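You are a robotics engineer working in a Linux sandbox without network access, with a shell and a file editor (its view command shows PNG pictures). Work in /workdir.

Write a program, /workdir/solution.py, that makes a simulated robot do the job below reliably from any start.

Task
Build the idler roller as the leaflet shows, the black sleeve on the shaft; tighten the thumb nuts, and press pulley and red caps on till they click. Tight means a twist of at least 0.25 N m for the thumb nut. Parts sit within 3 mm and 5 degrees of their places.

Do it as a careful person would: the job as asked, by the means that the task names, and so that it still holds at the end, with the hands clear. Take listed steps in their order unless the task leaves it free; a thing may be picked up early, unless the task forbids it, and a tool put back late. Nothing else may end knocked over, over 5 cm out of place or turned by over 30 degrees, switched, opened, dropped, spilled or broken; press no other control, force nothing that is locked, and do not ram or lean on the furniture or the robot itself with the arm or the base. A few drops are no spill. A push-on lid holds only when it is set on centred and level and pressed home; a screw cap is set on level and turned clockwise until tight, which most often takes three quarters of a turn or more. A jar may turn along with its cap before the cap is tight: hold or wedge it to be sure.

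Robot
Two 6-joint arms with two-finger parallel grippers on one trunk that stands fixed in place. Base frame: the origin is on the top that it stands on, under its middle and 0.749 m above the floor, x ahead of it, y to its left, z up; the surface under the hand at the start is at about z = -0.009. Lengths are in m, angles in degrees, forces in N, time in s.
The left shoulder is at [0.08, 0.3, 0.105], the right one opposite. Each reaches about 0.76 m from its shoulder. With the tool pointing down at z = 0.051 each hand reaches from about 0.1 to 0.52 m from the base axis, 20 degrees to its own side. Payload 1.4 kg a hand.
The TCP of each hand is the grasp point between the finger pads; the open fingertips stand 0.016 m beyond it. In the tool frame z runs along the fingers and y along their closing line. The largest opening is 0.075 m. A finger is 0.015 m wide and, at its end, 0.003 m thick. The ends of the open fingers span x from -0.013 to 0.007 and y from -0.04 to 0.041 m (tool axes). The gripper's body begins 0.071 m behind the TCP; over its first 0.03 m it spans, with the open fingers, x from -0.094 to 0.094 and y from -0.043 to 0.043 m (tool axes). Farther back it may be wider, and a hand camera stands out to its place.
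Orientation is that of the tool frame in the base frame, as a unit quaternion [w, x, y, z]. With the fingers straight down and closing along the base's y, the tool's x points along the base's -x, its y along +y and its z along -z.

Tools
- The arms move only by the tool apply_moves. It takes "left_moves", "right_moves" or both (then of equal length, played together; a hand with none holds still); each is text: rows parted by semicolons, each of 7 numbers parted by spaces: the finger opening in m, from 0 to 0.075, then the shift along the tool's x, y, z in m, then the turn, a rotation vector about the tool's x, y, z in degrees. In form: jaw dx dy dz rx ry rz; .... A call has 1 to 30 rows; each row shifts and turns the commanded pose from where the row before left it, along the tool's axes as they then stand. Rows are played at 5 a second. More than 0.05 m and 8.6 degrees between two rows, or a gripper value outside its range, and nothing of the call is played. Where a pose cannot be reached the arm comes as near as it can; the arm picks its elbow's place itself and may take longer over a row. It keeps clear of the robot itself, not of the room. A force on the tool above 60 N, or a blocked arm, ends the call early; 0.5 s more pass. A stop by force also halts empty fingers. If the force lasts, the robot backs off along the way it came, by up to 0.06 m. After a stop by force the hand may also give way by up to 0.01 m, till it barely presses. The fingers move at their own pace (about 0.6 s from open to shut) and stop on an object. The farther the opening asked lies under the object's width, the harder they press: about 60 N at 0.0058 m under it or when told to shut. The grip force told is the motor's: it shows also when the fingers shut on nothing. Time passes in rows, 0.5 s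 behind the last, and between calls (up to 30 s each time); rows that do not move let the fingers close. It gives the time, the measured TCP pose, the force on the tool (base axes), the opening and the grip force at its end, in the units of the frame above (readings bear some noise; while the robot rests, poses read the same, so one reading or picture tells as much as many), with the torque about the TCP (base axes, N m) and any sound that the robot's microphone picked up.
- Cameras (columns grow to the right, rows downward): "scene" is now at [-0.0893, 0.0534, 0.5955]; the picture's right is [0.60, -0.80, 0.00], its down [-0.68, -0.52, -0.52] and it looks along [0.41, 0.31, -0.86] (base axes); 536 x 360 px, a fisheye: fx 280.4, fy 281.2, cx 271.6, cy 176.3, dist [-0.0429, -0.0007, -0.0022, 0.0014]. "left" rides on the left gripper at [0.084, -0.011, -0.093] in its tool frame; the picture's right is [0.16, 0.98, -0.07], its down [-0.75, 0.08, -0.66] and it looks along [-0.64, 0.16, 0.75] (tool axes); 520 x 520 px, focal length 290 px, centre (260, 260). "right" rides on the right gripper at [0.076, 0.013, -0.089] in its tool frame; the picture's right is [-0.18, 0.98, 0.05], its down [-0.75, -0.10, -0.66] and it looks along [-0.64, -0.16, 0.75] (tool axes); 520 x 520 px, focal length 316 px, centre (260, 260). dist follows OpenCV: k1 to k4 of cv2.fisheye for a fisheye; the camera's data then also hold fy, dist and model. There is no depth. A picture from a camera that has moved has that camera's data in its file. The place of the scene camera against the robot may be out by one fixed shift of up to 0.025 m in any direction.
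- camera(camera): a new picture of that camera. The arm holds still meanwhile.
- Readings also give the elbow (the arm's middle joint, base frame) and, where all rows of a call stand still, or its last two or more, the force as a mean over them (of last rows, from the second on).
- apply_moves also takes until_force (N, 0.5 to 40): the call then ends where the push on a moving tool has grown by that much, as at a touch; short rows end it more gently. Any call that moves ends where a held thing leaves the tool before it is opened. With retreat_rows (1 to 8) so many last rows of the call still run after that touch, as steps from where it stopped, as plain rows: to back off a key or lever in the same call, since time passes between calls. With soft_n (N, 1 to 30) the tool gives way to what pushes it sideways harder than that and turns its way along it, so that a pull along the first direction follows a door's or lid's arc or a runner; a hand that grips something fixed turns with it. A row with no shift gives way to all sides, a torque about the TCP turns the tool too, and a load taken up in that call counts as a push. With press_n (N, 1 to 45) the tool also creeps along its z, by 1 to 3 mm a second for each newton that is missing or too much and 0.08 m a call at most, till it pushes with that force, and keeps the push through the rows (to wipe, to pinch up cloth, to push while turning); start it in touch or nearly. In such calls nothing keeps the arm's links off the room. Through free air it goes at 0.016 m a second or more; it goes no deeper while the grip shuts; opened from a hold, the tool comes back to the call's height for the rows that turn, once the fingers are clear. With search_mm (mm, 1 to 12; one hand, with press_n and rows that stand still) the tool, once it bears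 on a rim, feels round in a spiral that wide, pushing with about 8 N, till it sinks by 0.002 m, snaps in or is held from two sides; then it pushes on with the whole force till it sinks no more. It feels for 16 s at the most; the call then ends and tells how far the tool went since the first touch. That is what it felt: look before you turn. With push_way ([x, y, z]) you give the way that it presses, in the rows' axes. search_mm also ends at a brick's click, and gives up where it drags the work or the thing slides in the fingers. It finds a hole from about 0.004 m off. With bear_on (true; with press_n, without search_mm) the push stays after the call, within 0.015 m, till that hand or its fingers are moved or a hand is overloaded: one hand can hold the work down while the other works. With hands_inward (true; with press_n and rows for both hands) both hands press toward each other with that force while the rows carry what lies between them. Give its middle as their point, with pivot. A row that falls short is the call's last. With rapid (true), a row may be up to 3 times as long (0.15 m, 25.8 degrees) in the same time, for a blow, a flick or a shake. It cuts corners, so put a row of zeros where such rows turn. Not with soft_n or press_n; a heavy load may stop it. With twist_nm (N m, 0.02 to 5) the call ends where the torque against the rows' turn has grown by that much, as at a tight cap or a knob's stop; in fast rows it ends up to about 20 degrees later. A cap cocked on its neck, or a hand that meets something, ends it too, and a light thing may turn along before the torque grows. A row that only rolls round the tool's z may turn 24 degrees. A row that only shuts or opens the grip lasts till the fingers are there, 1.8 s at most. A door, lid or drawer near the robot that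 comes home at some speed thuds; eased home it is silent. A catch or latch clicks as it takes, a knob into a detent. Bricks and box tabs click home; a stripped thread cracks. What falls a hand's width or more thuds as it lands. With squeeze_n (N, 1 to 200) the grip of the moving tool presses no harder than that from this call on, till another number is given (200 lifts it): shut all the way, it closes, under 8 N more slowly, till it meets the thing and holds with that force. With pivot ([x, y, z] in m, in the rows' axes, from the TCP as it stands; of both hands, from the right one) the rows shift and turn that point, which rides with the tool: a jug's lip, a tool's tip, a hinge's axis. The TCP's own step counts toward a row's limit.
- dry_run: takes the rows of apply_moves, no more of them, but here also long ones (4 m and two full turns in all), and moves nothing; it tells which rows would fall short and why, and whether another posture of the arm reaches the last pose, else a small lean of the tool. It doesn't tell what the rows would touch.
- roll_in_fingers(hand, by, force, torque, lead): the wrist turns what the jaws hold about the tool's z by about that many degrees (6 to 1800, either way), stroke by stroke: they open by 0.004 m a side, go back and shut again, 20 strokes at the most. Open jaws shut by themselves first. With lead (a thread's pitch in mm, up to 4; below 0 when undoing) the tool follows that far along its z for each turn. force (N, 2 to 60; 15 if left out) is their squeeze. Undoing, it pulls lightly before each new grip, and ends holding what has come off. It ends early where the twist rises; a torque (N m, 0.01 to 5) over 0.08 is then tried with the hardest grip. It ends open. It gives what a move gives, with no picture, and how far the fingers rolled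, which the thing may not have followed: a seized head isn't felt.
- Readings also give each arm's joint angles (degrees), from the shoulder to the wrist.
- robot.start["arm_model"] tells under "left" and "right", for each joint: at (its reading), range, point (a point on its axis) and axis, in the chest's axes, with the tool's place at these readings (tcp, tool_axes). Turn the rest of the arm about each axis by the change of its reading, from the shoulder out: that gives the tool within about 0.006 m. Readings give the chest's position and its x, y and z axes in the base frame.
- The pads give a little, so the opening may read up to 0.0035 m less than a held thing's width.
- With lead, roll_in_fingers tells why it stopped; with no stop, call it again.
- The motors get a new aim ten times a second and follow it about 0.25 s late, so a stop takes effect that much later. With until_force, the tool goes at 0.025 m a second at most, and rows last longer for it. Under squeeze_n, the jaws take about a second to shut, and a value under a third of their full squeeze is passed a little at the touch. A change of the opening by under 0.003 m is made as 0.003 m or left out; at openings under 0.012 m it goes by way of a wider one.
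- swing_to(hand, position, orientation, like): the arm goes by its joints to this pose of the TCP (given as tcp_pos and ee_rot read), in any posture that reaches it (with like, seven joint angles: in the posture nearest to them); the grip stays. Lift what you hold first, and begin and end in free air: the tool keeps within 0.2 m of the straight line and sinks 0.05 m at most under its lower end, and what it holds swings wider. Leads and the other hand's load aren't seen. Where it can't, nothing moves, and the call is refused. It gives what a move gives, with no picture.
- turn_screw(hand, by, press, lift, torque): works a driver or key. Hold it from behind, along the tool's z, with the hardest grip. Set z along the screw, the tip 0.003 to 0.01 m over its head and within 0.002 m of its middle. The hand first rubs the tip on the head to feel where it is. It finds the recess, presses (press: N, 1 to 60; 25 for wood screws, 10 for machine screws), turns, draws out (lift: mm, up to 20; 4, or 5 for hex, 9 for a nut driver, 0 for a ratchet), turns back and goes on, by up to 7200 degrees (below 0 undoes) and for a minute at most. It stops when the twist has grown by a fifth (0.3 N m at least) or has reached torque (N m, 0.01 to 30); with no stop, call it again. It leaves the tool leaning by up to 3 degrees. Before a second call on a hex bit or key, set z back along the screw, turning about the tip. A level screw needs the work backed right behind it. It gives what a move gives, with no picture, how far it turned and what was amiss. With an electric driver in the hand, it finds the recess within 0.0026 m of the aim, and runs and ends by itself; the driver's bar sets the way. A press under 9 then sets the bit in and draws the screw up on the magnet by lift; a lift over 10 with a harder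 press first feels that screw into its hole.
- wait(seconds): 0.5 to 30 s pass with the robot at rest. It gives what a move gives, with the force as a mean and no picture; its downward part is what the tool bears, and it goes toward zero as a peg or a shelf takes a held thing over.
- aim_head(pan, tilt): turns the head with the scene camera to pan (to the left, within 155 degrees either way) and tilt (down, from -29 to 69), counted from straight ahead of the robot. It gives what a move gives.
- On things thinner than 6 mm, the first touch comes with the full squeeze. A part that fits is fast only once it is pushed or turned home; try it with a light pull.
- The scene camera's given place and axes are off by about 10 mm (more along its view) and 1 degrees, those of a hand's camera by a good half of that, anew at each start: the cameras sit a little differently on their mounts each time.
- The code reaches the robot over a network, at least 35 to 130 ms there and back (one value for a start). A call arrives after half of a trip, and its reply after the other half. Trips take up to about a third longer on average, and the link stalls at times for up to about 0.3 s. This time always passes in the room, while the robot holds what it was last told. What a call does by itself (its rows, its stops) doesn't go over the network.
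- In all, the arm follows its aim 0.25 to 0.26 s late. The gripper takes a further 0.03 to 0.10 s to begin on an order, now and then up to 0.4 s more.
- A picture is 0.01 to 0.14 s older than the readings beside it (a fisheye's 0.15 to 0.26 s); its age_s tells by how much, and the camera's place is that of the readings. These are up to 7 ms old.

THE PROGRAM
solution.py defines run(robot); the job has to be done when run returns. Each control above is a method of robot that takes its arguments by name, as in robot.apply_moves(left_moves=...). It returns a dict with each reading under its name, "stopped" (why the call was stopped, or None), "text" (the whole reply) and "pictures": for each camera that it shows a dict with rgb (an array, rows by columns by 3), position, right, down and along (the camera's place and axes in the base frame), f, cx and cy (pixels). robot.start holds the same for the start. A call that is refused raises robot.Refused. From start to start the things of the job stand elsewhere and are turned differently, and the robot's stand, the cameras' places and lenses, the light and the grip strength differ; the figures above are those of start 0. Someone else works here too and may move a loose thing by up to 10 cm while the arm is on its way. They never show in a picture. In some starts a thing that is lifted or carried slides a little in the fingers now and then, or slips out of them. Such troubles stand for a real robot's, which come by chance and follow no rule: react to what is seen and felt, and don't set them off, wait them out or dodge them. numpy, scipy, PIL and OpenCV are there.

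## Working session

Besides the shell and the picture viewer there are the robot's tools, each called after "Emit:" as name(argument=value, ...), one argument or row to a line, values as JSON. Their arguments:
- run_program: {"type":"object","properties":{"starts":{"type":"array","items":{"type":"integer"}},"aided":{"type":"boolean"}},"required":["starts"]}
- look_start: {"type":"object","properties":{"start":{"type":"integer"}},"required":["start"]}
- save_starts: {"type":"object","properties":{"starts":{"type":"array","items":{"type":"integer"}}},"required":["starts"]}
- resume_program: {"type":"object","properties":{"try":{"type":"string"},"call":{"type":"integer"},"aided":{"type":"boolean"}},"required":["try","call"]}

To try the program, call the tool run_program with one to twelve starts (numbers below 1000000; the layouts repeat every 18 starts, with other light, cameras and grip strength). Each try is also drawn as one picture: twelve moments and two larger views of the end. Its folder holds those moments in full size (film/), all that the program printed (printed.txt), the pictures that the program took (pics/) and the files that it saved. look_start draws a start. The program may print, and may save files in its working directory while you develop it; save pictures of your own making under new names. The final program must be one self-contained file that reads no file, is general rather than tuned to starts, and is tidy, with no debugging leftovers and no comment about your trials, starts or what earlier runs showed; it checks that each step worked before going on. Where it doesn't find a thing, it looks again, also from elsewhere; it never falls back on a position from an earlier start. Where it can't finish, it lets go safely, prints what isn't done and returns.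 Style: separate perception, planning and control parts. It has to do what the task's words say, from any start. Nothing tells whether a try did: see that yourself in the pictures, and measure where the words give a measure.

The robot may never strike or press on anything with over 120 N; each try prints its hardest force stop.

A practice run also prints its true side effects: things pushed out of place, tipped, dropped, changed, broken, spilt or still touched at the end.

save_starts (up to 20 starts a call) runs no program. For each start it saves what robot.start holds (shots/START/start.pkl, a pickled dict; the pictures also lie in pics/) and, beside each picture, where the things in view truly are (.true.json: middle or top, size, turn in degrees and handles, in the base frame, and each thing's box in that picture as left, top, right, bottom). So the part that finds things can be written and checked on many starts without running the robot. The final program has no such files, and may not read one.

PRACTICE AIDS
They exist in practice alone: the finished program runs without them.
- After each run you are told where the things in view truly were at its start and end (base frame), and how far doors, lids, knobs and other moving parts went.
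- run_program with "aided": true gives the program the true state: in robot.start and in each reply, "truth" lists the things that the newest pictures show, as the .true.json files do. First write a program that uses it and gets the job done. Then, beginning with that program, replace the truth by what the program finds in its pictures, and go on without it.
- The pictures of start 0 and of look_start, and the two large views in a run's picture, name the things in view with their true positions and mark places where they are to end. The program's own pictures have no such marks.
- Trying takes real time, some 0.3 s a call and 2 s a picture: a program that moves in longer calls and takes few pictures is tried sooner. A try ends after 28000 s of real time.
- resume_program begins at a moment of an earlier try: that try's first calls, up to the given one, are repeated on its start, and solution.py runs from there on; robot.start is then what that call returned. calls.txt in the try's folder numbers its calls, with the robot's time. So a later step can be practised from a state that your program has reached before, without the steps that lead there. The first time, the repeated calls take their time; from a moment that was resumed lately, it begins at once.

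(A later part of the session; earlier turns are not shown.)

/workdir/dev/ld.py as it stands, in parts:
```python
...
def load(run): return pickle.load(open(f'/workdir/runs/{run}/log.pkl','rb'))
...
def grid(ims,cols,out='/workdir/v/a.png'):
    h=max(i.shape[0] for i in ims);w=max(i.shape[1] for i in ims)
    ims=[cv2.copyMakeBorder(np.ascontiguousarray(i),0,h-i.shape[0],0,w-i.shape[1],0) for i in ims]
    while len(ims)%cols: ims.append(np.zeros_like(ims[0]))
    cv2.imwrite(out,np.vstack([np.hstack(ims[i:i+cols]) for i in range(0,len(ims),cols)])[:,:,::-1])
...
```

```bash
cd /workdir; ls; ls dev runs; cat dev/kin0.py
```

```text
dev
mont.py
pics
runs
sheet.py
shots
solution.py
start0
v
dev:
base0.py
bedfits.pkl
eng0.py
fing.pkl
fitbed.py
fitbed2.py
fitfing.py
fitfing2.py
kin0.py
kinerr.py
ld.py

runs:
002_start0
003_start5
005_start8
006_start13
006_start3
006_start4
006_start8
007_start13
007_start3
007_start8
import numpy as np, pickle, cv2, time
from scipy.spatial.transform import Rotation as Rot
def q2R(q): return Rot.from_quat([q[1],q[2],q[3],q[0]]).as_matrix()
def R2q(R):
    q=Rot.from_matrix(R).as_quat(); return [float(q[3]),float(q[0]),float(q[1]),float(q[2])]
def rv(v): return cv2.Rodrigues(np.radians(np.array(v,float)))[0]
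def vr(R): return np.degrees(Rot.from_matrix(R).as_rotvec())
def Rx(a): return rv([a,0,0])
def Ry(a): return rv([0,a,0])
def Rz(a): return rv([0,0,a])
DOWN=np.array([[-1,0,0],[0,1,0],[0,0,-1.]])
def down(yaw=0,pitch=0,roll=0): return Rz(yaw)@Ry(-pitch)@Rx(roll)@DOWN
def pose(p=(0,0,0),R=np.eye(3)):
    T=np.eye(4);T[:3,:3]=R;T[:3,3]=p;return T
def inv(T): return pose(-T[:3,:3].T@T[:3,3],T[:3,:3].T)
SG={'left':np.array([-1,1,1,1,1,1.]),'right':np.array([1,1,1,1,-1,-1.])}
Q0=np.array([0,0,90,90,90,0.])
BY={'left':0.3,'right':-0.3}
LO=np.array([-148,-88,-88,-178,-88,-118.]);HI=np.array([148,118,85,-2,88,118.])
def frames(a,side):
    T=pose([0.06,BY[side],0.105],Rz(a[0]));F=[T]
    for p,R in (([0.02,0,0],Ry(a[1])),([0,0,0.264],Ry(a[2])),([0.245,0,0.06],Ry(a[3])),([0,0,-0.074],Rx(a[4])),([0,0,0],Rz(a[5])),([-0.044,0,-0.1663],DOWN)):
        T=T@pose(p,R);F.append(T)
    return F
def fk(a,side): return frames(a,side)[-1]
AX=[2,1,1,1,0,2]
def jac(a,side):
    F=frames(a,side);p=F[-1][:3,3]
    return np.array([np.r_[np.cross(F[i][:3,AX[i]],p-F[i][:3,3]),F[i][:3,AX[i]]] for i in range(6)]).T
def ik(T,side):
    R=T[:3,:3];W=T[:3,3]-R@[0.044,0,0.1663]-[0.06,BY[side],0.105]
    a1=np.degrees(np.arctan2(W[1],W[0]))
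    M=Rz(-a1)@R@DOWN
    a5=np.degrees(np.arcsin(-M[1,2]));pit=np.arctan2(M[0,2],M[2,2]);a6=np.degrees(np.arctan2(M[1,0],M[1,1]))
    r=np.hypot(W[0],W[1])-0.02+0.074*np.sin(pit);h=W[2]+0.074*np.cos(pit)
    l1=0.264;l2=np.hypot(0.245,0.06);d=np.hypot(r,h)
    if d>=l1+l2: return None
    a2=np.arctan2(r,h)-np.arccos((l1*l1+d*d-l2*l2)/(2*l1*d))
    a3=np.pi-np.arccos((l1*l1+l2*l2-d*d)/(2*l1*l2))-np.arctan2(0.245,0.06)
    return np.array([a1,np.degrees(a2),np.degrees(a3),np.degrees(pit-a2-a3),a5,a6])
def ok(T,side,m=3):
    a=ik(T,side); return a is not None and (a>LO+m).all() and (a<HI-m).all()
def read_a(r,side):
    a=(np.array(r[side+'_joint angles'])[[0,1,3,4,5,6]]-Q0)*SG[side]
    T=fk(a,side);J=jac(a,side)*np.pi/180
    e=np.r_[np.array(r[side+'_tcp_pos'])-T[:3,3],np.radians(vr(q2R(r[side+'_ee_rot'])@T[:3,:3].T))]
    w=np.r_[[1/0.0001]*3,[1/0.001]*3]
    A=np.vstack([J*w[:,None],np.eye(6)/0.03]);b=np.r_[e*w,np.zeros(6)]
    return a+np.linalg.lstsq(A,b,rcond=None)[0]
LOG=[]
def dump(): pickle.dump(LOG,open('log.pkl','wb'))
class Arm:
    def __init__(s,robot,side):
        s.r=robot;s.side=side;s.last=robot.start;s.jaw=0.075
        s.T=fk(s.a(),side)
    def a(s): return read_a(s.last,s.side)
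    def meas(s): return fk(s.a(),s.side)
    def swing(s,T):
        s.last=s.r.swing_to(hand=s.side,position=[float(x) for x in T[:3,3]],orientation=R2q(T[:3,:3]));s.T=T.copy()
        LOG.append(dict(kind='swing',side=s.side,cmd=s.T.copy(),r=s.last));return s.last
    def rows(s,T,jaw=None,step=0.03,ang=7,n=None):
        jaw=s.jaw if jaw is None else jaw
        w=vr(s.T[:3,:3].T@T[:3,:3]);d=T[:3,3]-s.T[:3,3]
        n=n or max(1,int(np.ceil(max(np.linalg.norm(d)/step,np.linalg.norm(w)/ang))))
        out=[]
        for i in range(n):
            dl=s.T[:3,:3].T@d/n
            out.append('%.4f %.6f %.6f %.6f %.4f %.4f %.4f'%(jaw,*dl,*(w/n)))
            s.T=s.T@pose(dl,rv(w/n))
        s.jaw=jaw
        return out
    def play(s,rows,tag='',**kw):
        for i in range(0,len(rows),30):
            s.last=s.r.apply_moves(**{s.side+'_moves':';'.join(rows[i:i+30])},**kw)
            if 'out of reach' in s.last['text'] or s.last['stopped']: print('!!',tag,s.last['stopped'],[l for l in s.last['text'].split('\n') if 'reach' in l])
        LOG.append(dict(kind='move',tag=tag,side=s.side,cmd=s.T.copy(),r=s.last))
        return s.last
    def go(s,T=None,jaw=None,step=0.03,ang=7,tag='',hold=0,**kw):
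        T=s.T if T is None else T
        rows=s.rows(T,jaw,step,ang)
        for i in range(hold): rows+=s.rows(T)
        return s.play(rows,tag,**kw)
    def pic(s,tag=''):
        r=s.r.camera(camera=s.side)
        LOG.append(dict(kind='pic',tag=tag,side=s.side,cmd=s.T.copy(),r=s.last,pic=r['pictures'][s.side],truth=r.get('truth')))
        return r
    def goj(s,T,jaw=None,hold=0,tag=''):
        a0=ik(s.T,s.side);a1=ik(T,s.side)
        n=1
        while True:
            Ts=[fk(a0+(a1-a0)*k/n,s.side) for k in range(n+1)]
            if all(np.linalg.norm(A[:3,3]-B[:3,3])<0.04 and np.linalg.norm(vr(A[:3,:3].T@B[:3,:3]))<8.3 for A,B in zip(Ts,Ts[1:])): break
            n+=1
        rows=[]
        for X in Ts[1:]+[Ts[-1]]*hold: rows+=s.rows(X,jaw,n=1)
        r=s.play(rows,tag)
        if 'out of reach' in r['text']: s.swing(s.meas())
        return r
```

```bash
cd /workdir; cat dev/eng0.py; cat dev/ld.py; cat mont.py
```

```text
MM=1e-3
def unit(v):
    v=np.asarray(v,float); return v/np.maximum(np.linalg.norm(v,axis=-1,keepdims=True),1e-12)
def xf(T,P): return np.asarray(P)@T[:3,:3].T+T[:3,3]
def arc(cx,cy,r,a0,a1,n=16):
    a=np.radians(np.linspace(a0,a1,n+1)); return list(zip(cx+r*np.cos(a),cy+r*np.sin(a)))
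class Outline:
    RES=5.0
    def __init__(s,poly):
        poly=np.array(poly,float); s.lo=poly.min(0)-3; size=np.ceil((poly.max(0)+3-s.lo)*s.RES).astype(int)
        m=np.zeros(size[::-1],np.uint8); cv2.fillPoly(m,[np.round((poly-s.lo)*s.RES*16).astype(np.int32)],1,shift=4)
        s.d=(cv2.distanceTransform(1-m,cv2.DIST_L2,3)-cv2.distanceTransform(m,cv2.DIST_L2,3)+m)/s.RES; s.hi=size-1
    def __call__(s,a,b):
        i=(a-s.lo[0])*s.RES;j=(b-s.lo[1])*s.RES
        ic=np.clip(i,0,s.hi[0]);jc=np.clip(j,0,s.hi[1])
        return s.d[(jc+.5).astype(int),(ic+.5).astype(int)]+np.hypot(i-ic,j-jc)/s.RES
class Solid:
    def set_edges(s,E,T,gap):
        A,B,N1,N2=(np.array([e[k] for e in E],float) for k in range(4))
        n=np.maximum(1,np.round(np.linalg.norm(B-A,axis=1)/gap+0.013)).astype(int)
        i=np.repeat(np.arange(len(n)),n); t=np.concatenate([(np.arange(k)+.5)/k for k in n])[:,None]
        R=T[:3,:3]
        s.P=xf(T,A[i]+(B-A)[i]*t); s.D=unit(B-A)[i]@R.T; s.N1=unit(N1)[i]@R.T; s.N2=unit(N2)[i]@R.T
        s.len=(np.linalg.norm(B-A,axis=1)/n)[i]
        s.Ti=inv(T); V=xf(T,np.vstack([A,B])); s.lo=V.min(0); s.hi=V.max(0)
def side_normals(poly):
    d=unit(np.roll(poly,-1,0)-poly); n=np.c_[d[:,1],-d[:,0]]
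    return n*np.sign(np.sum(poly[:,0]*np.roll(poly[:,1],-1)-poly[:,1]*np.roll(poly[:,0],-1)))
class Prism(Solid):
    def __init__(s,poly,z0,z1,T=np.eye(4),gap=2.0):
        poly=np.array(poly,float);n=side_normals(poly);E=[]
        for i,(a,b) in enumerate(zip(poly,np.roll(poly,-1,0))):
            E+=[([*a,z0],[*b,z0],[*n[i],0],[0,0,-1]),([*a,z1],[*b,z1],[*n[i],0],[0,0,1]),([*a,z0],[*a,z1],[*n[i],0],[*n[i-1],0])]
        s.set_edges(E,T,gap);s.o=Outline(poly);s.z0=z0;s.z1=z1
    def dist(s,P):
        Q=xf(s.Ti,P);return np.maximum(s.o(Q[...,0],Q[...,1]),np.maximum(s.z0-Q[...,2],Q[...,2]-s.z1))
class Lathe(Solid):
    def __init__(s,poly,T=np.eye(4),half=False,gap=1.5,segs=40):
        poly=np.array(poly,float);n=side_normals(poly);E=[]
        ang=np.linspace(0,2*np.pi,segs+1)[:segs//2+1 if half else None];h=np.pi/segs
        at=lambda p,a:[p[0]*np.cos(a),p[0]*np.sin(a),p[1]]
        for i,(a,b) in enumerate(zip(poly,np.roll(poly,-1,0))):
            if a[0]>0: E+=[(at(a,t),at(a,t+2*h),at(n[i],t+h),at(n[i-1],t+h)) for t in ang[:-1]]
            if a[0]+b[0]>0 and abs(n[i,0])>0.05: E+=[(at(a,t),at(b,t),at(n[i],t-h),at(n[i],t+h)) for t in (ang[1:-1] if half else ang[:-1])]
            if half: E+=[(at(a,t),at(b,t),at(n[i],t),[0,-1,0]) for t in (0,np.pi)]
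        s.set_edges(E,T,gap);s.half=half
        s.o=Outline(np.where(poly==0,[-2,0],poly))
    def dist(s,P):
        Q=xf(s.Ti,P);d=s.o(np.hypot(Q[...,0],Q[...,1]),Q[...,2])
        return np.maximum(d,-Q[...,1]) if s.half else d
from scipy.spatial import ConvexHull
class Hull(Solid):
    def __init__(s,V,gap=2.0):
        V=np.array(V,float);H=ConvexHull(V);E=[]
        for f,(tri,nb) in enumerate(zip(H.simplices,H.neighbors)):
            for k in range(3):
                if nb[k]>f: E.append((V[tri[k-1]],V[tri[k-2]],H.equations[f,:3],H.equations[nb[k],:3]))
        s.set_edges(E,np.eye(4),gap);s.eq=H.equations
    def dist(s,P): return (P@s.eq[:,:3].T+s.eq[:,3]).max(-1)
class Shape:
    def __init__(s,*solids):
        s.solids=solids
        for k in ('P','D','N1','N2','len'): setattr(s,k,np.concatenate([getattr(x,k) for x in solids]))
        s.sid=np.concatenate([np.full(len(x.P),i) for i,x in enumerate(solids)])
        s.sharp=(s.N1*s.N2).sum(1)<0.85
    def hides(s,eye,P,depth=0.25):
        hid=np.zeros(len(P),bool);d=eye-P;d=np.where(np.abs(d)<1e-9,1e-9,d)
        for x in s.solids:
            a=(x.lo-P)/d;b=(x.hi-P)/d
            t0=np.maximum(np.minimum(a,b).max(1),0);t1=np.minimum(np.maximum(a,b).min(1),1)
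            i=np.flatnonzero((t1>t0+1e-3)&~hid)
            if len(i):
                t=t0[i,None]+(t1-t0)[i,None]*np.linspace(0.01,0.99,28)
                hid[i]=x.dist(P[i,None]+t[...,None]*d[i,None]).min(1)<-depth
        return hid
    def contour(s,eye):
        v=eye-s.P;f1=(v*s.N1).sum(1)>0;f2=(v*s.N2).sum(1)>0
        i=np.flatnonzero((f1!=f2)|(s.sharp&f1));i=i[~s.hides(eye,s.P[i])]
        return i,(f1!=f2)[i]
ALONG_X=pose(R=np.array([[0,0,1],[1,0,0],[0,1,0.]]))
def rect(a0,a1,b0,b1): return [(a0,b0),(a1,b0),(a1,b1),(a0,b1)]
class Pic:
    def __init__(s,p):
        s.rgb=p['rgb'];s.f=p['f'];s.c=np.array([p['cx']-.5,p['cy']-.5])
        y=cv2.cvtColor(s.rgb,cv2.COLOR_RGB2YCrCb).astype(np.float32)*np.float32([1,1.5,1.5])
        s.feat=cv2.GaussianBlur(y,(0,0),0.6)
    def px(s,Y): return Y[...,:2]/np.maximum(Y[...,2:],1e-3)*s.f+s.c
    def inside(s,u,m=4): return ((u>m)&(u<np.array(s.rgb.shape[1::-1])-1-m)).all(-1)
    def edges(s,u,n,L):
        k=np.arange(-L-1.5,L+1.6,0.5);t=np.c_[-n[:,1],n[:,0]];pr=0
        for o in (-1.5,0,1.5):
            g=((u+o*t)[:,None]+k[None,:,None]*n[:,None]).astype(np.float32)
            pr=pr+cv2.remap(s.feat,g[...,0],g[...,1],cv2.INTER_CUBIC,borderMode=cv2.BORDER_REPLICATE)/3
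        m=np.linalg.norm(pr[:,2:]-pr[:,:-2],axis=2)
        a,b,c=m[:,:-2],m[:,1:-1],m[:,2:]
        pk=(b>a)&(b>=c)
        off=k[2:-2]+0.25*(a-c)/np.minimum(a-2*b+c,-1e-6)*pk
        return off,b*pk
def visible(pic,shape,T,sc,occ=()):
    """T: shape->camera (metres); returns idx, is silhouette"""
    i,sil=shape.contour(inv(T)[:3,3]/(sc*MM))
    Y=xf(T,shape.P[i]*sc*MM);keep=(Y[:,2]>0.03)&pic.inside(pic.px(Y))
    for sh,To,so in occ:
        Ti=inv(To);keep&=~sh.hides(Ti[:3,3]/(so*MM),xf(Ti,Y)/(so*MM),-1.0)
    return i[keep],sil[keep]
def geom(pic,shape,i,T,sc):
    X=shape.P[i]*sc*MM@T[:3,:3].T;Y=X+T[:3,3];u=pic.px(Y)
    t=unit(pic.px(Y+shape.D[i]@T[:3,:3].T*1e-4)-u);n=np.c_[t[:,1],-t[:,0]]
    g=np.c_[n,-(n*Y[:,:2]).sum(1)/Y[:,2]]*pic.f/Y[:,2:]
    return u,n,g,X
def assign(r,m,sig,m0=4.0):
    w=m*m/(m*m+m0*m0)*np.sqrt(np.minimum(m,40)/10)*np.exp(-0.5*(r/sig)**2);W=w.sum(1)
    return (w*r).sum(1)/(W+1e-9),W/(W+0.08)
def fit(pic,shape,T,sc,occ=(),sigs=(6,4,2.5,1.5,1,0.7),prior=(0.02,0.15),mask=None):
    T=T.copy();T0=T.copy();Wp=np.diag(np.repeat(1/np.array(prior)**2,3))
    for sig in sigs:
        i,sil=visible(pic,shape,T,sc,occ)
        u0,n0,_,_=geom(pic,shape,i,T,sc)
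        if mask is not None:
            k=~mask[u0[:,1].astype(int),u0[:,0].astype(int)];i=i[k];u0=u0[k];n0=n0[k];sil=sil[k]
        if len(i)<10: return None
        off,m=pic.edges(u0,n0,np.ceil(sig*2.5+1))
        for it in range(4):
            u,n,g,X=geom(pic,shape,i,T,sc)
            r,w=assign(off-((u-u0)*n0).sum(1)[:,None],m,sig)
            J=np.c_[g,np.cross(X,g)];w=w*np.minimum(shape.len[i],1.5)/1.5
            H=J.T@(J*w[:,None])/sig**2/4;e=np.r_[T0[:3,3]-T[:3,3],np.radians(vr(T0[:3,:3]@T[:3,:3].T))]
            d=np.linalg.solve(H+Wp,J.T@(w*r)/sig**2/4+Wp@e)
            T=pose(T[:3,3]+d[:3],rv(np.degrees(d[3:]))@T[:3,:3])
    return dict(T=T,i=i,r=r,w=w,J=J,g=g,u=u,n=n,H=H,sil=sil,q=w.sum()/(np.minimum(shape.len[i],1.5)/1.5).sum())
def shift_search(pic,shape,T,sc,R=50,occ=(),rolls=(0,),zooms=(1,)):
    gx=cv2.Sobel(cv2.GaussianBlur(pic.feat,(0,0),1.3),cv2.CV_32F,1,0)/8;gy=cv2.Sobel(cv2.GaussianBlur(pic.feat,(0,0),1.3),cv2.CV_32F,0,1)/8
    xx=(gx*gx).sum(2);yy=(gy*gy).sum(2);xy=(gx*gy).sum(2);nrm=xx+yy+9
    C=np.pad((xx-yy)/nrm,R);S=np.pad(2*xy/nrm,R);best=(-1,T)
    for ro in rolls:
      for z in zooms:
        T1=pose(T[:3,3]*z,rv(unit(T[:3,3])*ro)@T[:3,:3])
        i,sil=visible(pic,shape,T1,sc,occ);u,n,_,_=geom(pic,shape,i,T1,sc);acc=np.zeros((2*R+1,2*R+1),np.float32)
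        for (x,y),(a,b),l in zip(np.round(u).astype(int),n,shape.len[i]):
            acc+=l*((a*a-b*b)*C[y:y+2*R+1,x:x+2*R+1]+2*a*b*S[y:y+2*R+1,x:x+2*R+1])
        acc/=shape.len[i].sum()+1e-9
        y,x=np.unravel_index(acc.argmax(),acc.shape)
        if acc.max()>best[0]:
            c=u.mean(0)-pic.c;a=unit([*c,pic.f]);b=unit([c[0]+x-R,c[1]+y-R,pic.f])
            T1[:3,3]+=np.array([x-R,y-R,0])*T1[2,3]/pic.f
            best=(acc.max(),T1)
    return best[1]
def draw(pic,res,sc=1,im=None):
    im=cv2.resize(pic.rgb,None,fx=sc,fy=sc,interpolation=cv2.INTER_CUBIC) if im is None else im
    for u,w in zip(res['u'],res['w']/res['w'].max()):
        cv2.circle(im,tuple(np.round(((u+.5)*sc-.5)).astype(int)),0 if sc<2 else 1,(0,255,0) if w>.3 else (255,0,0),-1)
    return im
def shape_step(build,par,free,items,damp=1.0):
    """items: (pic,res,sc); one Gauss-Newton step on shape params with poses marginalised"""
    sh=build(par);dP=[]
    for k in free:
        s2=build({**par,k:par[k]+1e-4});dP.append((s2.P-sh.P)/1e-4 if s2.P.shape==sh.P.shape else sh.P*0)
    H=np.eye(len(free))*damp;b=np.zeros(len(free))
    for pic,res,sc in items:
        Js=np.array([((d[res['i']]*sc*MM@res['T'][:3,:3].T)*res['g']).sum(1) for d in dP]).T
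        J=res['J'];w=res['w'][:,None];K=np.linalg.solve(J.T@(J*w)+np.diag(np.repeat([1e4,50],3)),J.T@(Js*w))
        Jr=Js-J@K;H+=Js.T@(Jr*w);b+=Jr.T@(res['w']*res['r'])
    d=np.linalg.solve(H,b)
    return {**par,**{k:par[k]+x for k,x in zip(free,d)}},np.sqrt(np.diag(np.linalg.inv(H)))
class Loft(Solid):
    """four rails (inner-near, outer-near, outer-far, inner-far), tip first"""
    def __init__(s,rails,gap=2.0):
        V=np.array(rails,float);c=V.mean(0);E=[];m=V.shape[1]
        def nrm(a,k):
            b=(a+1)%4;n=unit(np.cross(V[b,k+1]-V[a,k],V[a,k+1]-V[b,k]));return n*np.sign(n@(V[a,k]+V[b,k]+V[a,k+1]+V[b,k+1]-2*c[k]-2*c[k+1]))
        for a in range(4):
            for k in range(m-1): E.append((V[a,k],V[a,k+1],nrm(a,k),nrm((a-1)%4,k)))
            E.append((V[a,0],V[(a+1)%4,0],nrm(a,0),[0,0,1]));E.append((V[a,-1],V[(a+1)%4,-1],nrm(a,m-2),[0,0,-1]))
        s.set_edges(E,np.eye(4),gap);s.V=V[:,::-1]
    def dist(s,P):
        f=lambda a,k:np.interp(P[...,2],s.V[a,:,2],s.V[a,:,k]);y0,y1=f(0,1),f(1,1)
        return np.maximum.reduce([P[...,0]-np.minimum(f(0,0),f(1,0)),(f(3,0)-P[...,0])*.7,P[...,1]-np.maximum(y0,y1),np.minimum(y0,y1)-P[...,1],P[...,2]-s.hi[2],s.lo[2]-P[...,2]])
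exec(open('/workdir/dev/kin0.py').read())
np.set_printoptions(precision=3,suppress=True,linewidth=200)
def load(run): return pickle.load(open(f'/workdir/runs/{run}/log.pkl','rb'))
def camT(p): 
    R=np.array([p['right'],p['down'],p['along']]).T;u,_,v=np.linalg.svd(R);return pose(p['position'],u@v)
def proj(p,X,T=None):
    T=camT(p) if T is None else T
    Y=(np.atleast_2d(X)-T[:3,3])@T[:3,:3];return Y[:,:2]/Y[:,2:]*p['f']+[p['cx']-.5,p['cy']-.5]
def grid(ims,cols,out='/workdir/v/a.png'):
    h=max(i.shape[0] for i in ims);w=max(i.shape[1] for i in ims)
    ims=[cv2.copyMakeBorder(np.ascontiguousarray(i),0,h-i.shape[0],0,w-i.shape[1],0) for i in ims]
    while len(ims)%cols: ims.append(np.zeros_like(ims[0]))
    cv2.imwrite(out,np.vstack([np.hstack(ims[i:i+cols]) for i in range(0,len(ims),cols)])[:,:,::-1])
def crop(im,c,r,sc):
    M=np.array([[sc,0,(r-c[0])*sc],[0,sc,(r-c[1])*sc]],float)
    return cv2.warpAffine(im,M,(int(2*r*sc),int(2*r*sc)),flags=cv2.INTER_CUBIC)
#!/usr/bin/env python3
"""mont.py out cols scale rot files..."""
import sys,cv2,numpy as np,os
out,cols,sc,rot=sys.argv[1],int(sys.argv[2]),float(sys.argv[3]),int(sys.argv[4])
ims=[]
for f in sys.argv[5:]:
    crop=None
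    if ':' in f: f,c=f.split(':'); crop=list(map(int,c.split(',')))
    im=cv2.imread(f)
    if crop: im=im[crop[1]:crop[3],crop[0]:crop[2]]
    if rot: im=im[::-1,::-1]
    im=cv2.resize(im,None,fx=sc,fy=sc,interpolation=cv2.INTER_CUBIC if sc>1 else cv2.INTER_AREA)
    cv2.putText(im,os.path.basename(f)[:-4],(5,18),0,0.55,(0,255,255),1)
    ims.append(im)
h=max(i.shape[0] for i in ims);w=max(i.shape[1] for i in ims)
ims=[cv2.copyMakeBorder(i,0,h-i.shape[0],0,w-i.shape[1],0) for i in ims]
while len(ims)%cols: ims.append(np.zeros_like(ims[0]))
cv2.imwrite(out,np.vstack([np.hstack(ims[i:i+cols]) for i in range(0,len(ims),cols)]))
```

View /workdir/start0/pics/000_scene.png

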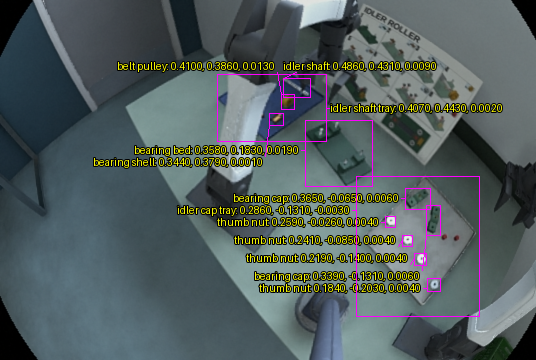

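```bash
cd /workdir; cat dev/fitfing2.py; cat dev/fitbed2.py; cat solution.py | tail -60; cat > /tmp/a.py <<'E'
exec(open('/workdir/dev/ld.py').read())
L=load('007_start8')
P=[e for e in L if e['kind']=='pic']
print([(i,e['tag'],e['side']) for i,e in enumerate(P)])
E
python3 /tmp/a.py
```

```text
exec(open('/workdir/dev/ld.py').read());exec(open('/workdir/dev/eng0.py').read())
import glob,functools
def hand(P,w,mir):
    S=[];w=w*(1+P['k']/100)
    for sg,t in ((-1,'A'),(1,'B')):
        p={k[1:]:v for k,v in P.items() if k[0]==t};zb=p['zb']
        zs=[p['z0'],p['z1'],p['z2'],zb];zf=[p['zf0'],-9,-35,zb]
        yi=[p['yi0'],p['yi1'],p['yi2'],p['yi3']];yo=[p['yo0'],p['yo1'],p['yo2'],p['yo3']]
        xn=[p['xn0'],p['xn1'],p['xn2'],p['xn3']];xo=[p['xn0'],p['xo1'],p['xo2'],p['xo3']];xf=[p['xf0'],p['xf1'],p['xf2'],p['xf3']]
        yf=[p['yi0'],p['yf1'],p['yf2'],p['yf3']]
        Y=lambda y:sg*mir*(np.array(y)+w/2)
        S.append(Loft([np.c_[xn,Y(yi),zs],np.c_[xo,Y(yo),zs],np.c_[xf,Y(yf)+sg*mir*np.array([1.2,4,10,15]),zf],np.c_[xf,Y(yf),zf]]))
    S.append(Prism(rect(-30,P['xp'],mir*(P['yp0']+w/2),mir*(P['yp1']+w/2)),P['zp'],P['Bzb']))
    S.append(Prism(rect(-60,-22,-46,46),-100,-66))
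    S.append(Prism(rect(-30,P['xp']-3,mir*(-34+w/2),mir*(-5+w/2)),-78,P['zp']))
    sh=Shape(*S);bad=(sh.sid>2)|((sh.sid==2)&(sh.P[:,0]<-10));sh.N2[bad]=sh.N1[bad];sh.sharp[bad]=False
    return sh
p0={'z0': 14.57, 'z1': -12.62, 'z2': -50.84, 'zb': -63, 'zf0': 14.55, 'yi0': -0.26, 'yi1': 0.53, 'yi2': 2.38, 'yi3': 4.07, 'yo0': 2.37, 'yo1': 7.08, 'yo2': 23.78, 'yo3': 24.11, 'xn0': 9.91, 'xn1': 11.96, 'xn2': 12.1, 'xn3': 11.14, 'xo1': 10.31, 'xo2': 9.43, 'xo3': 8.48, 'xf0': -2.09, 'xf1': -23.26, 'xf2': -48.1, 'xf3': -70.39, 'yf1': 0.39, 'yf2': 3.3, 'yf3': 5.98}
par={t+k:v-2.7*(k[0]=='x') for t in 'AB' for k,v in p0.items()};par.update({'xp': 6.7, 'yp0': -35.12, 'yp1': 23.34, 'zp': -69.44,'k':0})
cams=[]
def add(side,items):
    Ms=[inv(fk(read_a(r,side),side))@camT(p) for r,p in items]
    M=pose(np.mean([m[:3,3] for m in Ms],0),Ms[0][:3,:3])
    cams.append(dict(side=side,M=M,T=inv(M),pics=[(Pic(p),round(r[side+'_gripper_width']*200)*5.0) for r,p in items],mir=1 if side=='left' else -1))
for st in (8,3,13,4):
    L=load(f'006_start{st}')
    for side in ('left','right'): add(side,[(e['r'],e['pic']) for e in L if e['kind']=='pic' and e['tag']=='fingers' and e['side']==side][::-1])
for f in sorted(glob.glob('/workdir/shots/*/start.pkl')):
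    r=pickle.load(open(f,'rb'))
    for side in ('left','right'): add(side,[(r,r['pictures'][side])])
def step(par,sig,free):
    H=np.eye(len(free))*1;b=np.zeros(len(free));cache={}
    for c in cams:
        for it in range(3):
            Js=[];Jp=[];R=[];W=[];c['res']=[]
            for pic,w in c['pics']:
                key=(w,c['mir'])
                if key not in cache:
                    sh=hand(par,*key);cache[key]=(sh,[(hand({**par,k:par[k]+1e-5},*key).P-sh.P)/1e-5 for k in free])
                sh,dP=cache[key];T=c['T']
                i,sil=visible(pic,sh,T,1);u,n,g,X=geom(pic,sh,i,T,1);off,m=pic.edges(u,n,np.ceil(2.5*sig+1));r,wt=assign(off,m,sig)
                c['res'].append(dict(u=u,w=wt.copy()));wt*=np.where(sil,1,.3)*(1 if len(c['pics'])>1 else .3)
                Jp.append(np.c_[g,np.cross(X,g)]);R.append(r);W.append(wt);Js.append(np.array([((d[i]*MM@T[:3,:3].T)*g).sum(1) for d in dP]).T.reshape(len(i),-1))
            J=np.vstack(Jp);Js=np.vstack(Js);r=np.concatenate(R);w=np.concatenate(W)[:,None]
            Wp=np.diag(np.repeat([1/.005**2,1/.01**2],3))*sig**2*3;T0=inv(c['M']);e=np.r_[T0[:3,3]-T[:3,3],np.radians(vr(T0[:3,:3]@T[:3,:3].T))]
            A=J.T@(J*w)+Wp;d=np.linalg.solve(A,J.T@(w[:,0]*r)+Wp@e);c['T']=pose(T[:3,3]+d[:3],rv(np.degrees(d[3:]))@T[:3,:3])
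        c['q']=np.mean(np.concatenate([x['w'] for x in c['res']]));c['rms']=np.sqrt((w[:,0]*r*r).sum()/w.sum())
        if free and c['q']>.5:
            K=np.linalg.solve(A,J.T@(Js*w));H+=Js.T@((Js-J@K)*w);b+=Js.T@(w[:,0]*(r-J@d))
    return {**par,**{k:par[k]+x for k,x in zip(free,np.linalg.solve(H,b))}} if free else par
def init():
    for c in cams:
        pic,w=c['pics'][0];c['T']=shift_search(pic,hand(par,w,c['mir']),inv(c['M']),1,R=45,zooms=(.92,.96,1,1.04,1.08))
    for sig in (8,6,4,3): step(par,sig,[])
init()
for sig in (3,2,2,1.5,1.5): par=step(par,sig,list(par))
init()
for sig in (1.5,1.5,1,1,1,1,1,1,.8,.8,.8,.8): par=step(par,sig,list(par))
pickle.dump((par,[(c['M'],c['T']) for c in cams]),open('/workdir/dev/fing.pkl','wb'))
print({k:round(float(v),2) for k,v in par.items()})
E=np.array([np.r_[(inv(c['T'])[:3,3]-c['M'][:3,3])*1e3,vr(c['T'][:3,:3].T@c['M'][:3,:3].T),c['q'],c['rms']] for c in cams])
print(E[0::2].mean(0),E[1::2].mean(0));print(E[:8].round(2));print(E[8:,6].round(2));g=E[:,6]>.6;print(E[g].mean(0),E[g].std(0))
grid([draw(c['pics'][k][0],c['res'][k],1.5)[200:] for c,k in ((cams[6],0),(cams[7],3),(cams[0],1),(cams[3],4))],2)
exec(open('/workdir/dev/ld.py').read());exec(open('/workdir/dev/eng0.py').read())
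def bed(p):
    S=[Prism(rect(-p['L'],p['L'],-p['W'],p['W']),p['z0'],p['z1'],gap=4)]
    prof=[(-p['w'],p['t']),(p['w'],p['t']),(p['w'],p['h'])]+arc(0,p['h'],p['r'],0,-180)+[(-p['w'],p['h'])]
    for x in (-p['x1'],p['x1']):
        S.append(Prism(prof,x-p['b'],x+p['b'],ALONG_X,gap=2.5))
        for y in (-p['sy'],p['sy']):
            S.append(Lathe([(0,p['h']),(p['sr'],p['h']),(p['sr'],p['sh']),(0,p['sh'])],pose([x,y,0]),segs=24))
    return Shape(*S)
par=dict(L=100,W=48,z0=1,z1=7.7,t=8,w=39,h=34,r=11.3,x1=57,b=12,sy=28,sr=2.4,sh=59.5)
data=[]
for run in ('007_start8','007_start3','007_start13','006_start4'):
    L=load(run);tb=L[0]['r']['truth'][0];sc=tb['size'][0]/0.2
    Tb=pose([*tb['centre'][:2],tb['foot_top_z'][0]],Rz(tb['yaw']))
    for k,e in enumerate(L):
        if e['kind']=='pic' and e['tag'][:3]=='bed' and (run[:3]=='007' or e['side']=='right'):
            s=e['side'];a=read_a(e['r'],s)
            data.append(dict(run=run,side=s,tag=e['tag'],k=k,pic=Pic(e['pic']),sc=sc,T=inv(camT(e['pic']))@Tb,Tb=Tb,a=a,cmd=ik(e['cmd'],s),cam=camT(e['pic'])))
sh=bed(par)
for d in data:
    d['T']=shift_search(d['pic'],sh,d['T'],d['sc'],rolls=(-3,0,3),zooms=(.95,1.03))
    d['res']=fit(d['pic'],sh,d['T'],d['sc']);d['T']=d['res']['T']
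for it,sig in enumerate([1.5,1,1,1,.7,.7]):
    for d in data: d['res']=fit(d['pic'],sh,d['T'],d['sc'],sigs=(sig*2,sig));d['T']=d['res']['T']
    par,sd=shape_step(bed,par,['L','W','z0','z1','t','w','r','b','sy','sh'],[(d['pic'],d['res'],d['sc']) for d in data]);sh=bed(par)
print({k:round(float(v),2) for k,v in par.items()})
for d in data: d['q']=d['res']['q'];d['H']=d['res']['H'];del d['pic'],d['res']
print(np.round([d['q'] for d in data],2))
pickle.dump(data,open('/workdir/dev/bedfits.pkl','wb'))
    def pic(s,tag=''):
        r=s.r.camera(camera=s.side)
        LOG.append(dict(kind='pic',tag=tag,side=s.side,cmd=s.T.copy(),r=s.last,pic=r['pictures'][s.side],truth=r.get('truth')))
        return r
    def goj(s,T,jaw=None,hold=0,tag=''):
        a0=ik(s.T,s.side);a1=ik(T,s.side)
        n=1
        while True:
            Ts=[fk(a0+(a1-a0)*k/n,s.side) for k in range(n+1)]
            if all(np.linalg.norm(A[:3,3]-B[:3,3])<0.04 and np.linalg.norm(vr(A[:3,:3].T@B[:3,:3]))<8.3 for A,B in zip(Ts,Ts[1:])): break
            n+=1
        rows=[]
        for X in Ts[1:]+[Ts[-1]]*hold: rows+=s.rows(X,jaw,n=1)
        r=s.play(rows,tag)
        if 'out of reach' in r['text']: s.swing(s.meas())
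        return r
def thing(robot,name):
    return [t for t in robot.start['truth'] if t['name']==name]
def run(robot):
    t0=time.time()
    LOG.append(dict(kind='start',r=robot.start))
    rng=np.random.default_rng(0)
    bed=np.array(thing(robot,'bearing bed')[0]['centre'])
    arms={s:Arm(robot,s) for s in ('left','right')}
    def park(A):
        sg=1 if A.side=='left' else -1
        A.goj(fk([60*sg,-10,10,-15,0,0],A.side))
    def view(A,c,yaw,pitch,roll,dist,aim=22):
        R=down(yaw,pitch,roll)
        d=np.array([-np.sin(np.radians(aim)),0,np.cos(np.radians(aim))])
        return pose(np.array(c)-R@(np.array([0.08,0,-0.09])+d*dist),R)
    try:
        for A in arms.values():
            A.swing(pose([0.33,BY[A.side],0.13],down(0,10))); park(A)
        for side,A in arms.items():
            az=np.degrees(np.arctan2(bed[1]-BY[side],bed[0]-0.06))
            n=0
            yaws=np.linspace(-85,85,16)
            for y in yaws:
                for k in range(50):
                    T=view(A,bed,az+y,rng.uniform(-20,25),rng.uniform(-25,25),rng.uniform(0.17,0.24))
                    if ok(T,side) and T[2,3]>0.085 and T[0,3]<0.42:
                        A.goj(T,hold=3);A.pic('bed');break
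            T=view(A,bed,az*0.5,10,0,0.19);A.goj(T,hold=3);a0=ik(T,side);A.pic('bedsmall')
            amp=np.array([.2,.3,.3,.4,.4,.7])
            for k in range(14):
                A.goj(fk(a0+amp*rng.uniform(-1,1,size=6)*7,side),hold=2);A.pic('bedsmall')
            names=['belt pulley','idler shaft','roller sleeve','bearing shell'] if side=='left' else ['bearing cap','thumb nut','nipple cap']
            for nm in names:
                c=np.array(thing(robot,nm)[0]['centre'])
                A.goj(pose(A.T[:3,3]*[1,1,0]+[0,0,0.10],down(0,15)))
                A.goj(pose([c[0],c[1],0.10],down(0,15)))
                for y,pt,d in ((-70,10,0.155),(0,25,0.16),(0,-10,0.15),(70,0,0.15)):
                    T=view(A,c,y,pt,0,d,aim=25)
                    T[2,3]=max(T[2,3],0.068 if side=='left' else 0.054)
                    if ok(T,side): A.goj(T,hold=2);A.pic(nm)
            A.goj(pose(A.T[:3,3]*[1,1,0]+[0,0,0.11],down(0,15)))
            park(A)
    finally:
        dump(); print(time.time()-t0)
[(0, 'bed', 'left'), (1, 'bed', 'left'), (2, 'bed', 'left'), (3, 'bed', 'left'), (4, 'bed', 'left'), (5, 'bed', 'left'), (6, 'bed', 'left'), (7, 'bed', 'left'), (8, 'bed', 'left'), (9, 'bed', 'left'), (10, 'bed', 'left'), (11, 'bed', 'left'), (12, 'bed', 'left'), (13, 'bed', 'left'), (14, 'bed', 'left'), (15, 'bed', 'left'), (16, 'bedsmall', 'left'), (17, 'bedsmall', 'left'), (18, 'bedsmall', 'left'), (19, 'bedsmall', 'left'), (20, 'bedsmall', 'left'), (21, 'bedsmall', 'left'), (22, 'bedsmall', 'left'), (23, 'bedsmall', 'left'), (24, 'bedsmall', 'left'), (25, 'bedsmall', 'left'), (26, 'bedsmall', 'left'), (27, 'bedsmall', 'left'), (28, 'bedsmall', 'left'), (29, 'bedsmall', 'left'), (30, 'bedsmall', 'left'), (31, 'belt pulley', 'left'), (32, 'belt pulley', 'left'), (33, 'belt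 pulley', 'left'), (34, 'belt pulley', 'left'), (35, 'idler shaft', 'left'), (36, 'idler shaft', 'left'), (37, 'idler shaft', 'left'), (38, 'roller sleeve', 'left'), (39, 'roller sleeve', 'left'), (40, 'roller sleeve', 'left'), (41, 'roller sleeve', 'left'), (42, 'bearing shell', 'left'), (43, 'bearing shell', 'left'), (44, 'bearing shell', 'left'), (45, 'bearing shell', 'left'), (46, 'bed', 'right'), (47, 'bed', 'right'), (48, 'bed', 'right'), (49, 'bed', 'right'), (50, 'bed', 'right'), (51, 'bed', 'right'), (52, 'bed', 'right'), (53, 'bed', 'right'), (54, 'bed', 'right'), (55, 'bed', 'right'), (56, 'bed', 'right'), (57, 'bed', 'right'), (58, 'bed', 'right'), (59, 'bed', 'right'), (60, 'bed', 'right'), (61, 'bed', 'right'), (62, 'bedsmall', 'right'), (63, 'bedsmall', 'right'), (64, 'bedsmall', 'right'), (65, 'bedsmall', 'right'), (66, 'bedsmall', 'right'), (67, 'bedsmall', 'right'), (68, 'bedsmall', 'right'), (69, 'bedsmall', 'right'), (70, 'bedsmall', 'right'), (71, 'bedsmall', 'right'), (72, 'bedsmall', 'right'), (73, 'bedsmall', 'right'), (74, 'bedsmall', 'right'), (75, 'bedsmall', 'right'), (76, 'bedsmall', 'right'), (77, 'bearing cap', 'right'), (78, 'bearing cap', 'right'), (79, 'bearing cap', 'right'), (80, 'bearing cap', 'right'), (81, 'thumb nut', 'right'), (82, 'thumb nut', 'right'), (83, 'thumb nut', 'right'), (84, 'thumb nut', 'right'), (85, 'nipple cap', 'right'), (86, 'nipple cap', 'right'), (87, 'nipple cap', 'right'), (88, 'nipple cap', 'right')]
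```

```bash
cd /workdir; cat > /tmp/a.py <<'E'
exec(open('/workdir/dev/ld.py').read())
L=load('007_start8')
P=[e for e in L if e['kind']=='pic']
grid([P[i]['pic']['rgb'][::-1,::-1] for i in (16,32,36,39,43,78,82,86,62)],3)
print(L[0]['r']['truth'])
E
python3 /tmp/a.py
```

```text
[{'name': 'bearing bed', 'centre': [0.3, 0.084, 0.025], 'size': [0.195, 0.094, 0.059], 'yaw': -90.0, 'tilt': 0, 'foot_top_z': [-0.004, 0.055]}, {'name': 'bearing shell', 'centre': [0.231, 0.367, 0.007], 'size': [0.03, 0.029, 0.015], 'yaw': -153.0, 'tilt': 180, 'foot_top_z': [0.0, 0.015]}, {'name': 'bearing shell', 'centre': [0.259, 0.305, 0.007], 'size': [0.03, 0.029, 0.015], 'yaw': -6.0, 'tilt': 180, 'foot_top_z': [0.0, 0.015]}, {'name': 'idler shaft', 'centre': [0.393, 0.401, 0.015], 'size': [0.021, 0.021, 0.162], 'yaw': 5.0, 'tilt': 90, 'foot_top_z': [0.003, 0.026]}, {'name': 'roller sleeve', 'centre': [0.322, 0.443, 0.019], 'size': [0.023, 0.023, 0.078], 'yaw': -175.0, 'tilt': 90, 'foot_top_z': [0.006, 0.032]}, {'name': 'bearing cap', 'centre': [0.39, -0.19, 0.012], 'size': [0.023, 0.076, 0.024], 'yaw': 44.0, 'tilt': 0, 'foot_top_z': [0.0, 0.024]}, {'name': 'bearing cap', 'centre': [0.377, -0.274, 0.012], 'size': [0.023, 0.076, 0.024], 'yaw': -126.0, 'tilt': 0, 'foot_top_z': [0.0, 0.024]}, {'name': 'belt pulley', 'centre': [0.329, 0.336, 0.019], 'size': [0.039, 0.039, 0.016], 'yaw': 5.0, 'tilt': 90, 'foot_top_z': [-0.002, 0.04]}, {'name': 'nipple cap', 'centre': [0.352, -0.316, 0.006], 'size': [0.014, 0.014, 0.013], 'yaw': -104.0, 'tilt': 0, 'foot_top_z': [0.0, 0.013]}, {'name': 'thumb nut', 'centre': [0.328, -0.148, 0.01], 'size': [0.024, 0.024, 0.02], 'yaw': 164.0, 'tilt': 0, 'foot_top_z': [0.0, 0.019]}, {'name': 'thumb nut', 'centre': [0.296, -0.209, 0.01], 'size': [0.024, 0.024, 0.02],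 'yaw': 166.0, 'tilt': 0, 'foot_top_z': [0.0, 0.019]}, {'name': 'nipple cap', 'centre': [0.378, -0.336, 0.006], 'size': [0.014, 0.014, 0.013], 'yaw': 92.0, 'tilt': 0, 'foot_top_z': [0.0, 0.013]}, {'name': 'thumb nut', 'centre': [0.281, -0.265, 0.01], 'size': [0.024, 0.024, 0.02], 'yaw': -167.0, 'tilt': 0, 'foot_top_z': [0.0, 0.019]}, {'name': 'thumb nut', 'centre': [0.264, -0.339, 0.01], 'size': [0.024, 0.024, 0.02], 'yaw': -18.0, 'tilt': 0, 'foot_top_z': [0.0, 0.019]}, {'name': 'idler cap tray', 'centre': [0.338, -0.268, 0.003], 'size': [0.26, 0.264, 0.014], 'yaw': -106.0, 'tilt': 0, 'foot_top_z': [-0.004, 0.01]}, {'name': 'idler shaft tray', 'centre': [0.311, 0.393, 0.008], 'size': [0.234, 0.254, 0.024], 'yaw': -85.0, 'tilt': 0, 'foot_top_z': [-0.004, 0.02]}]
```

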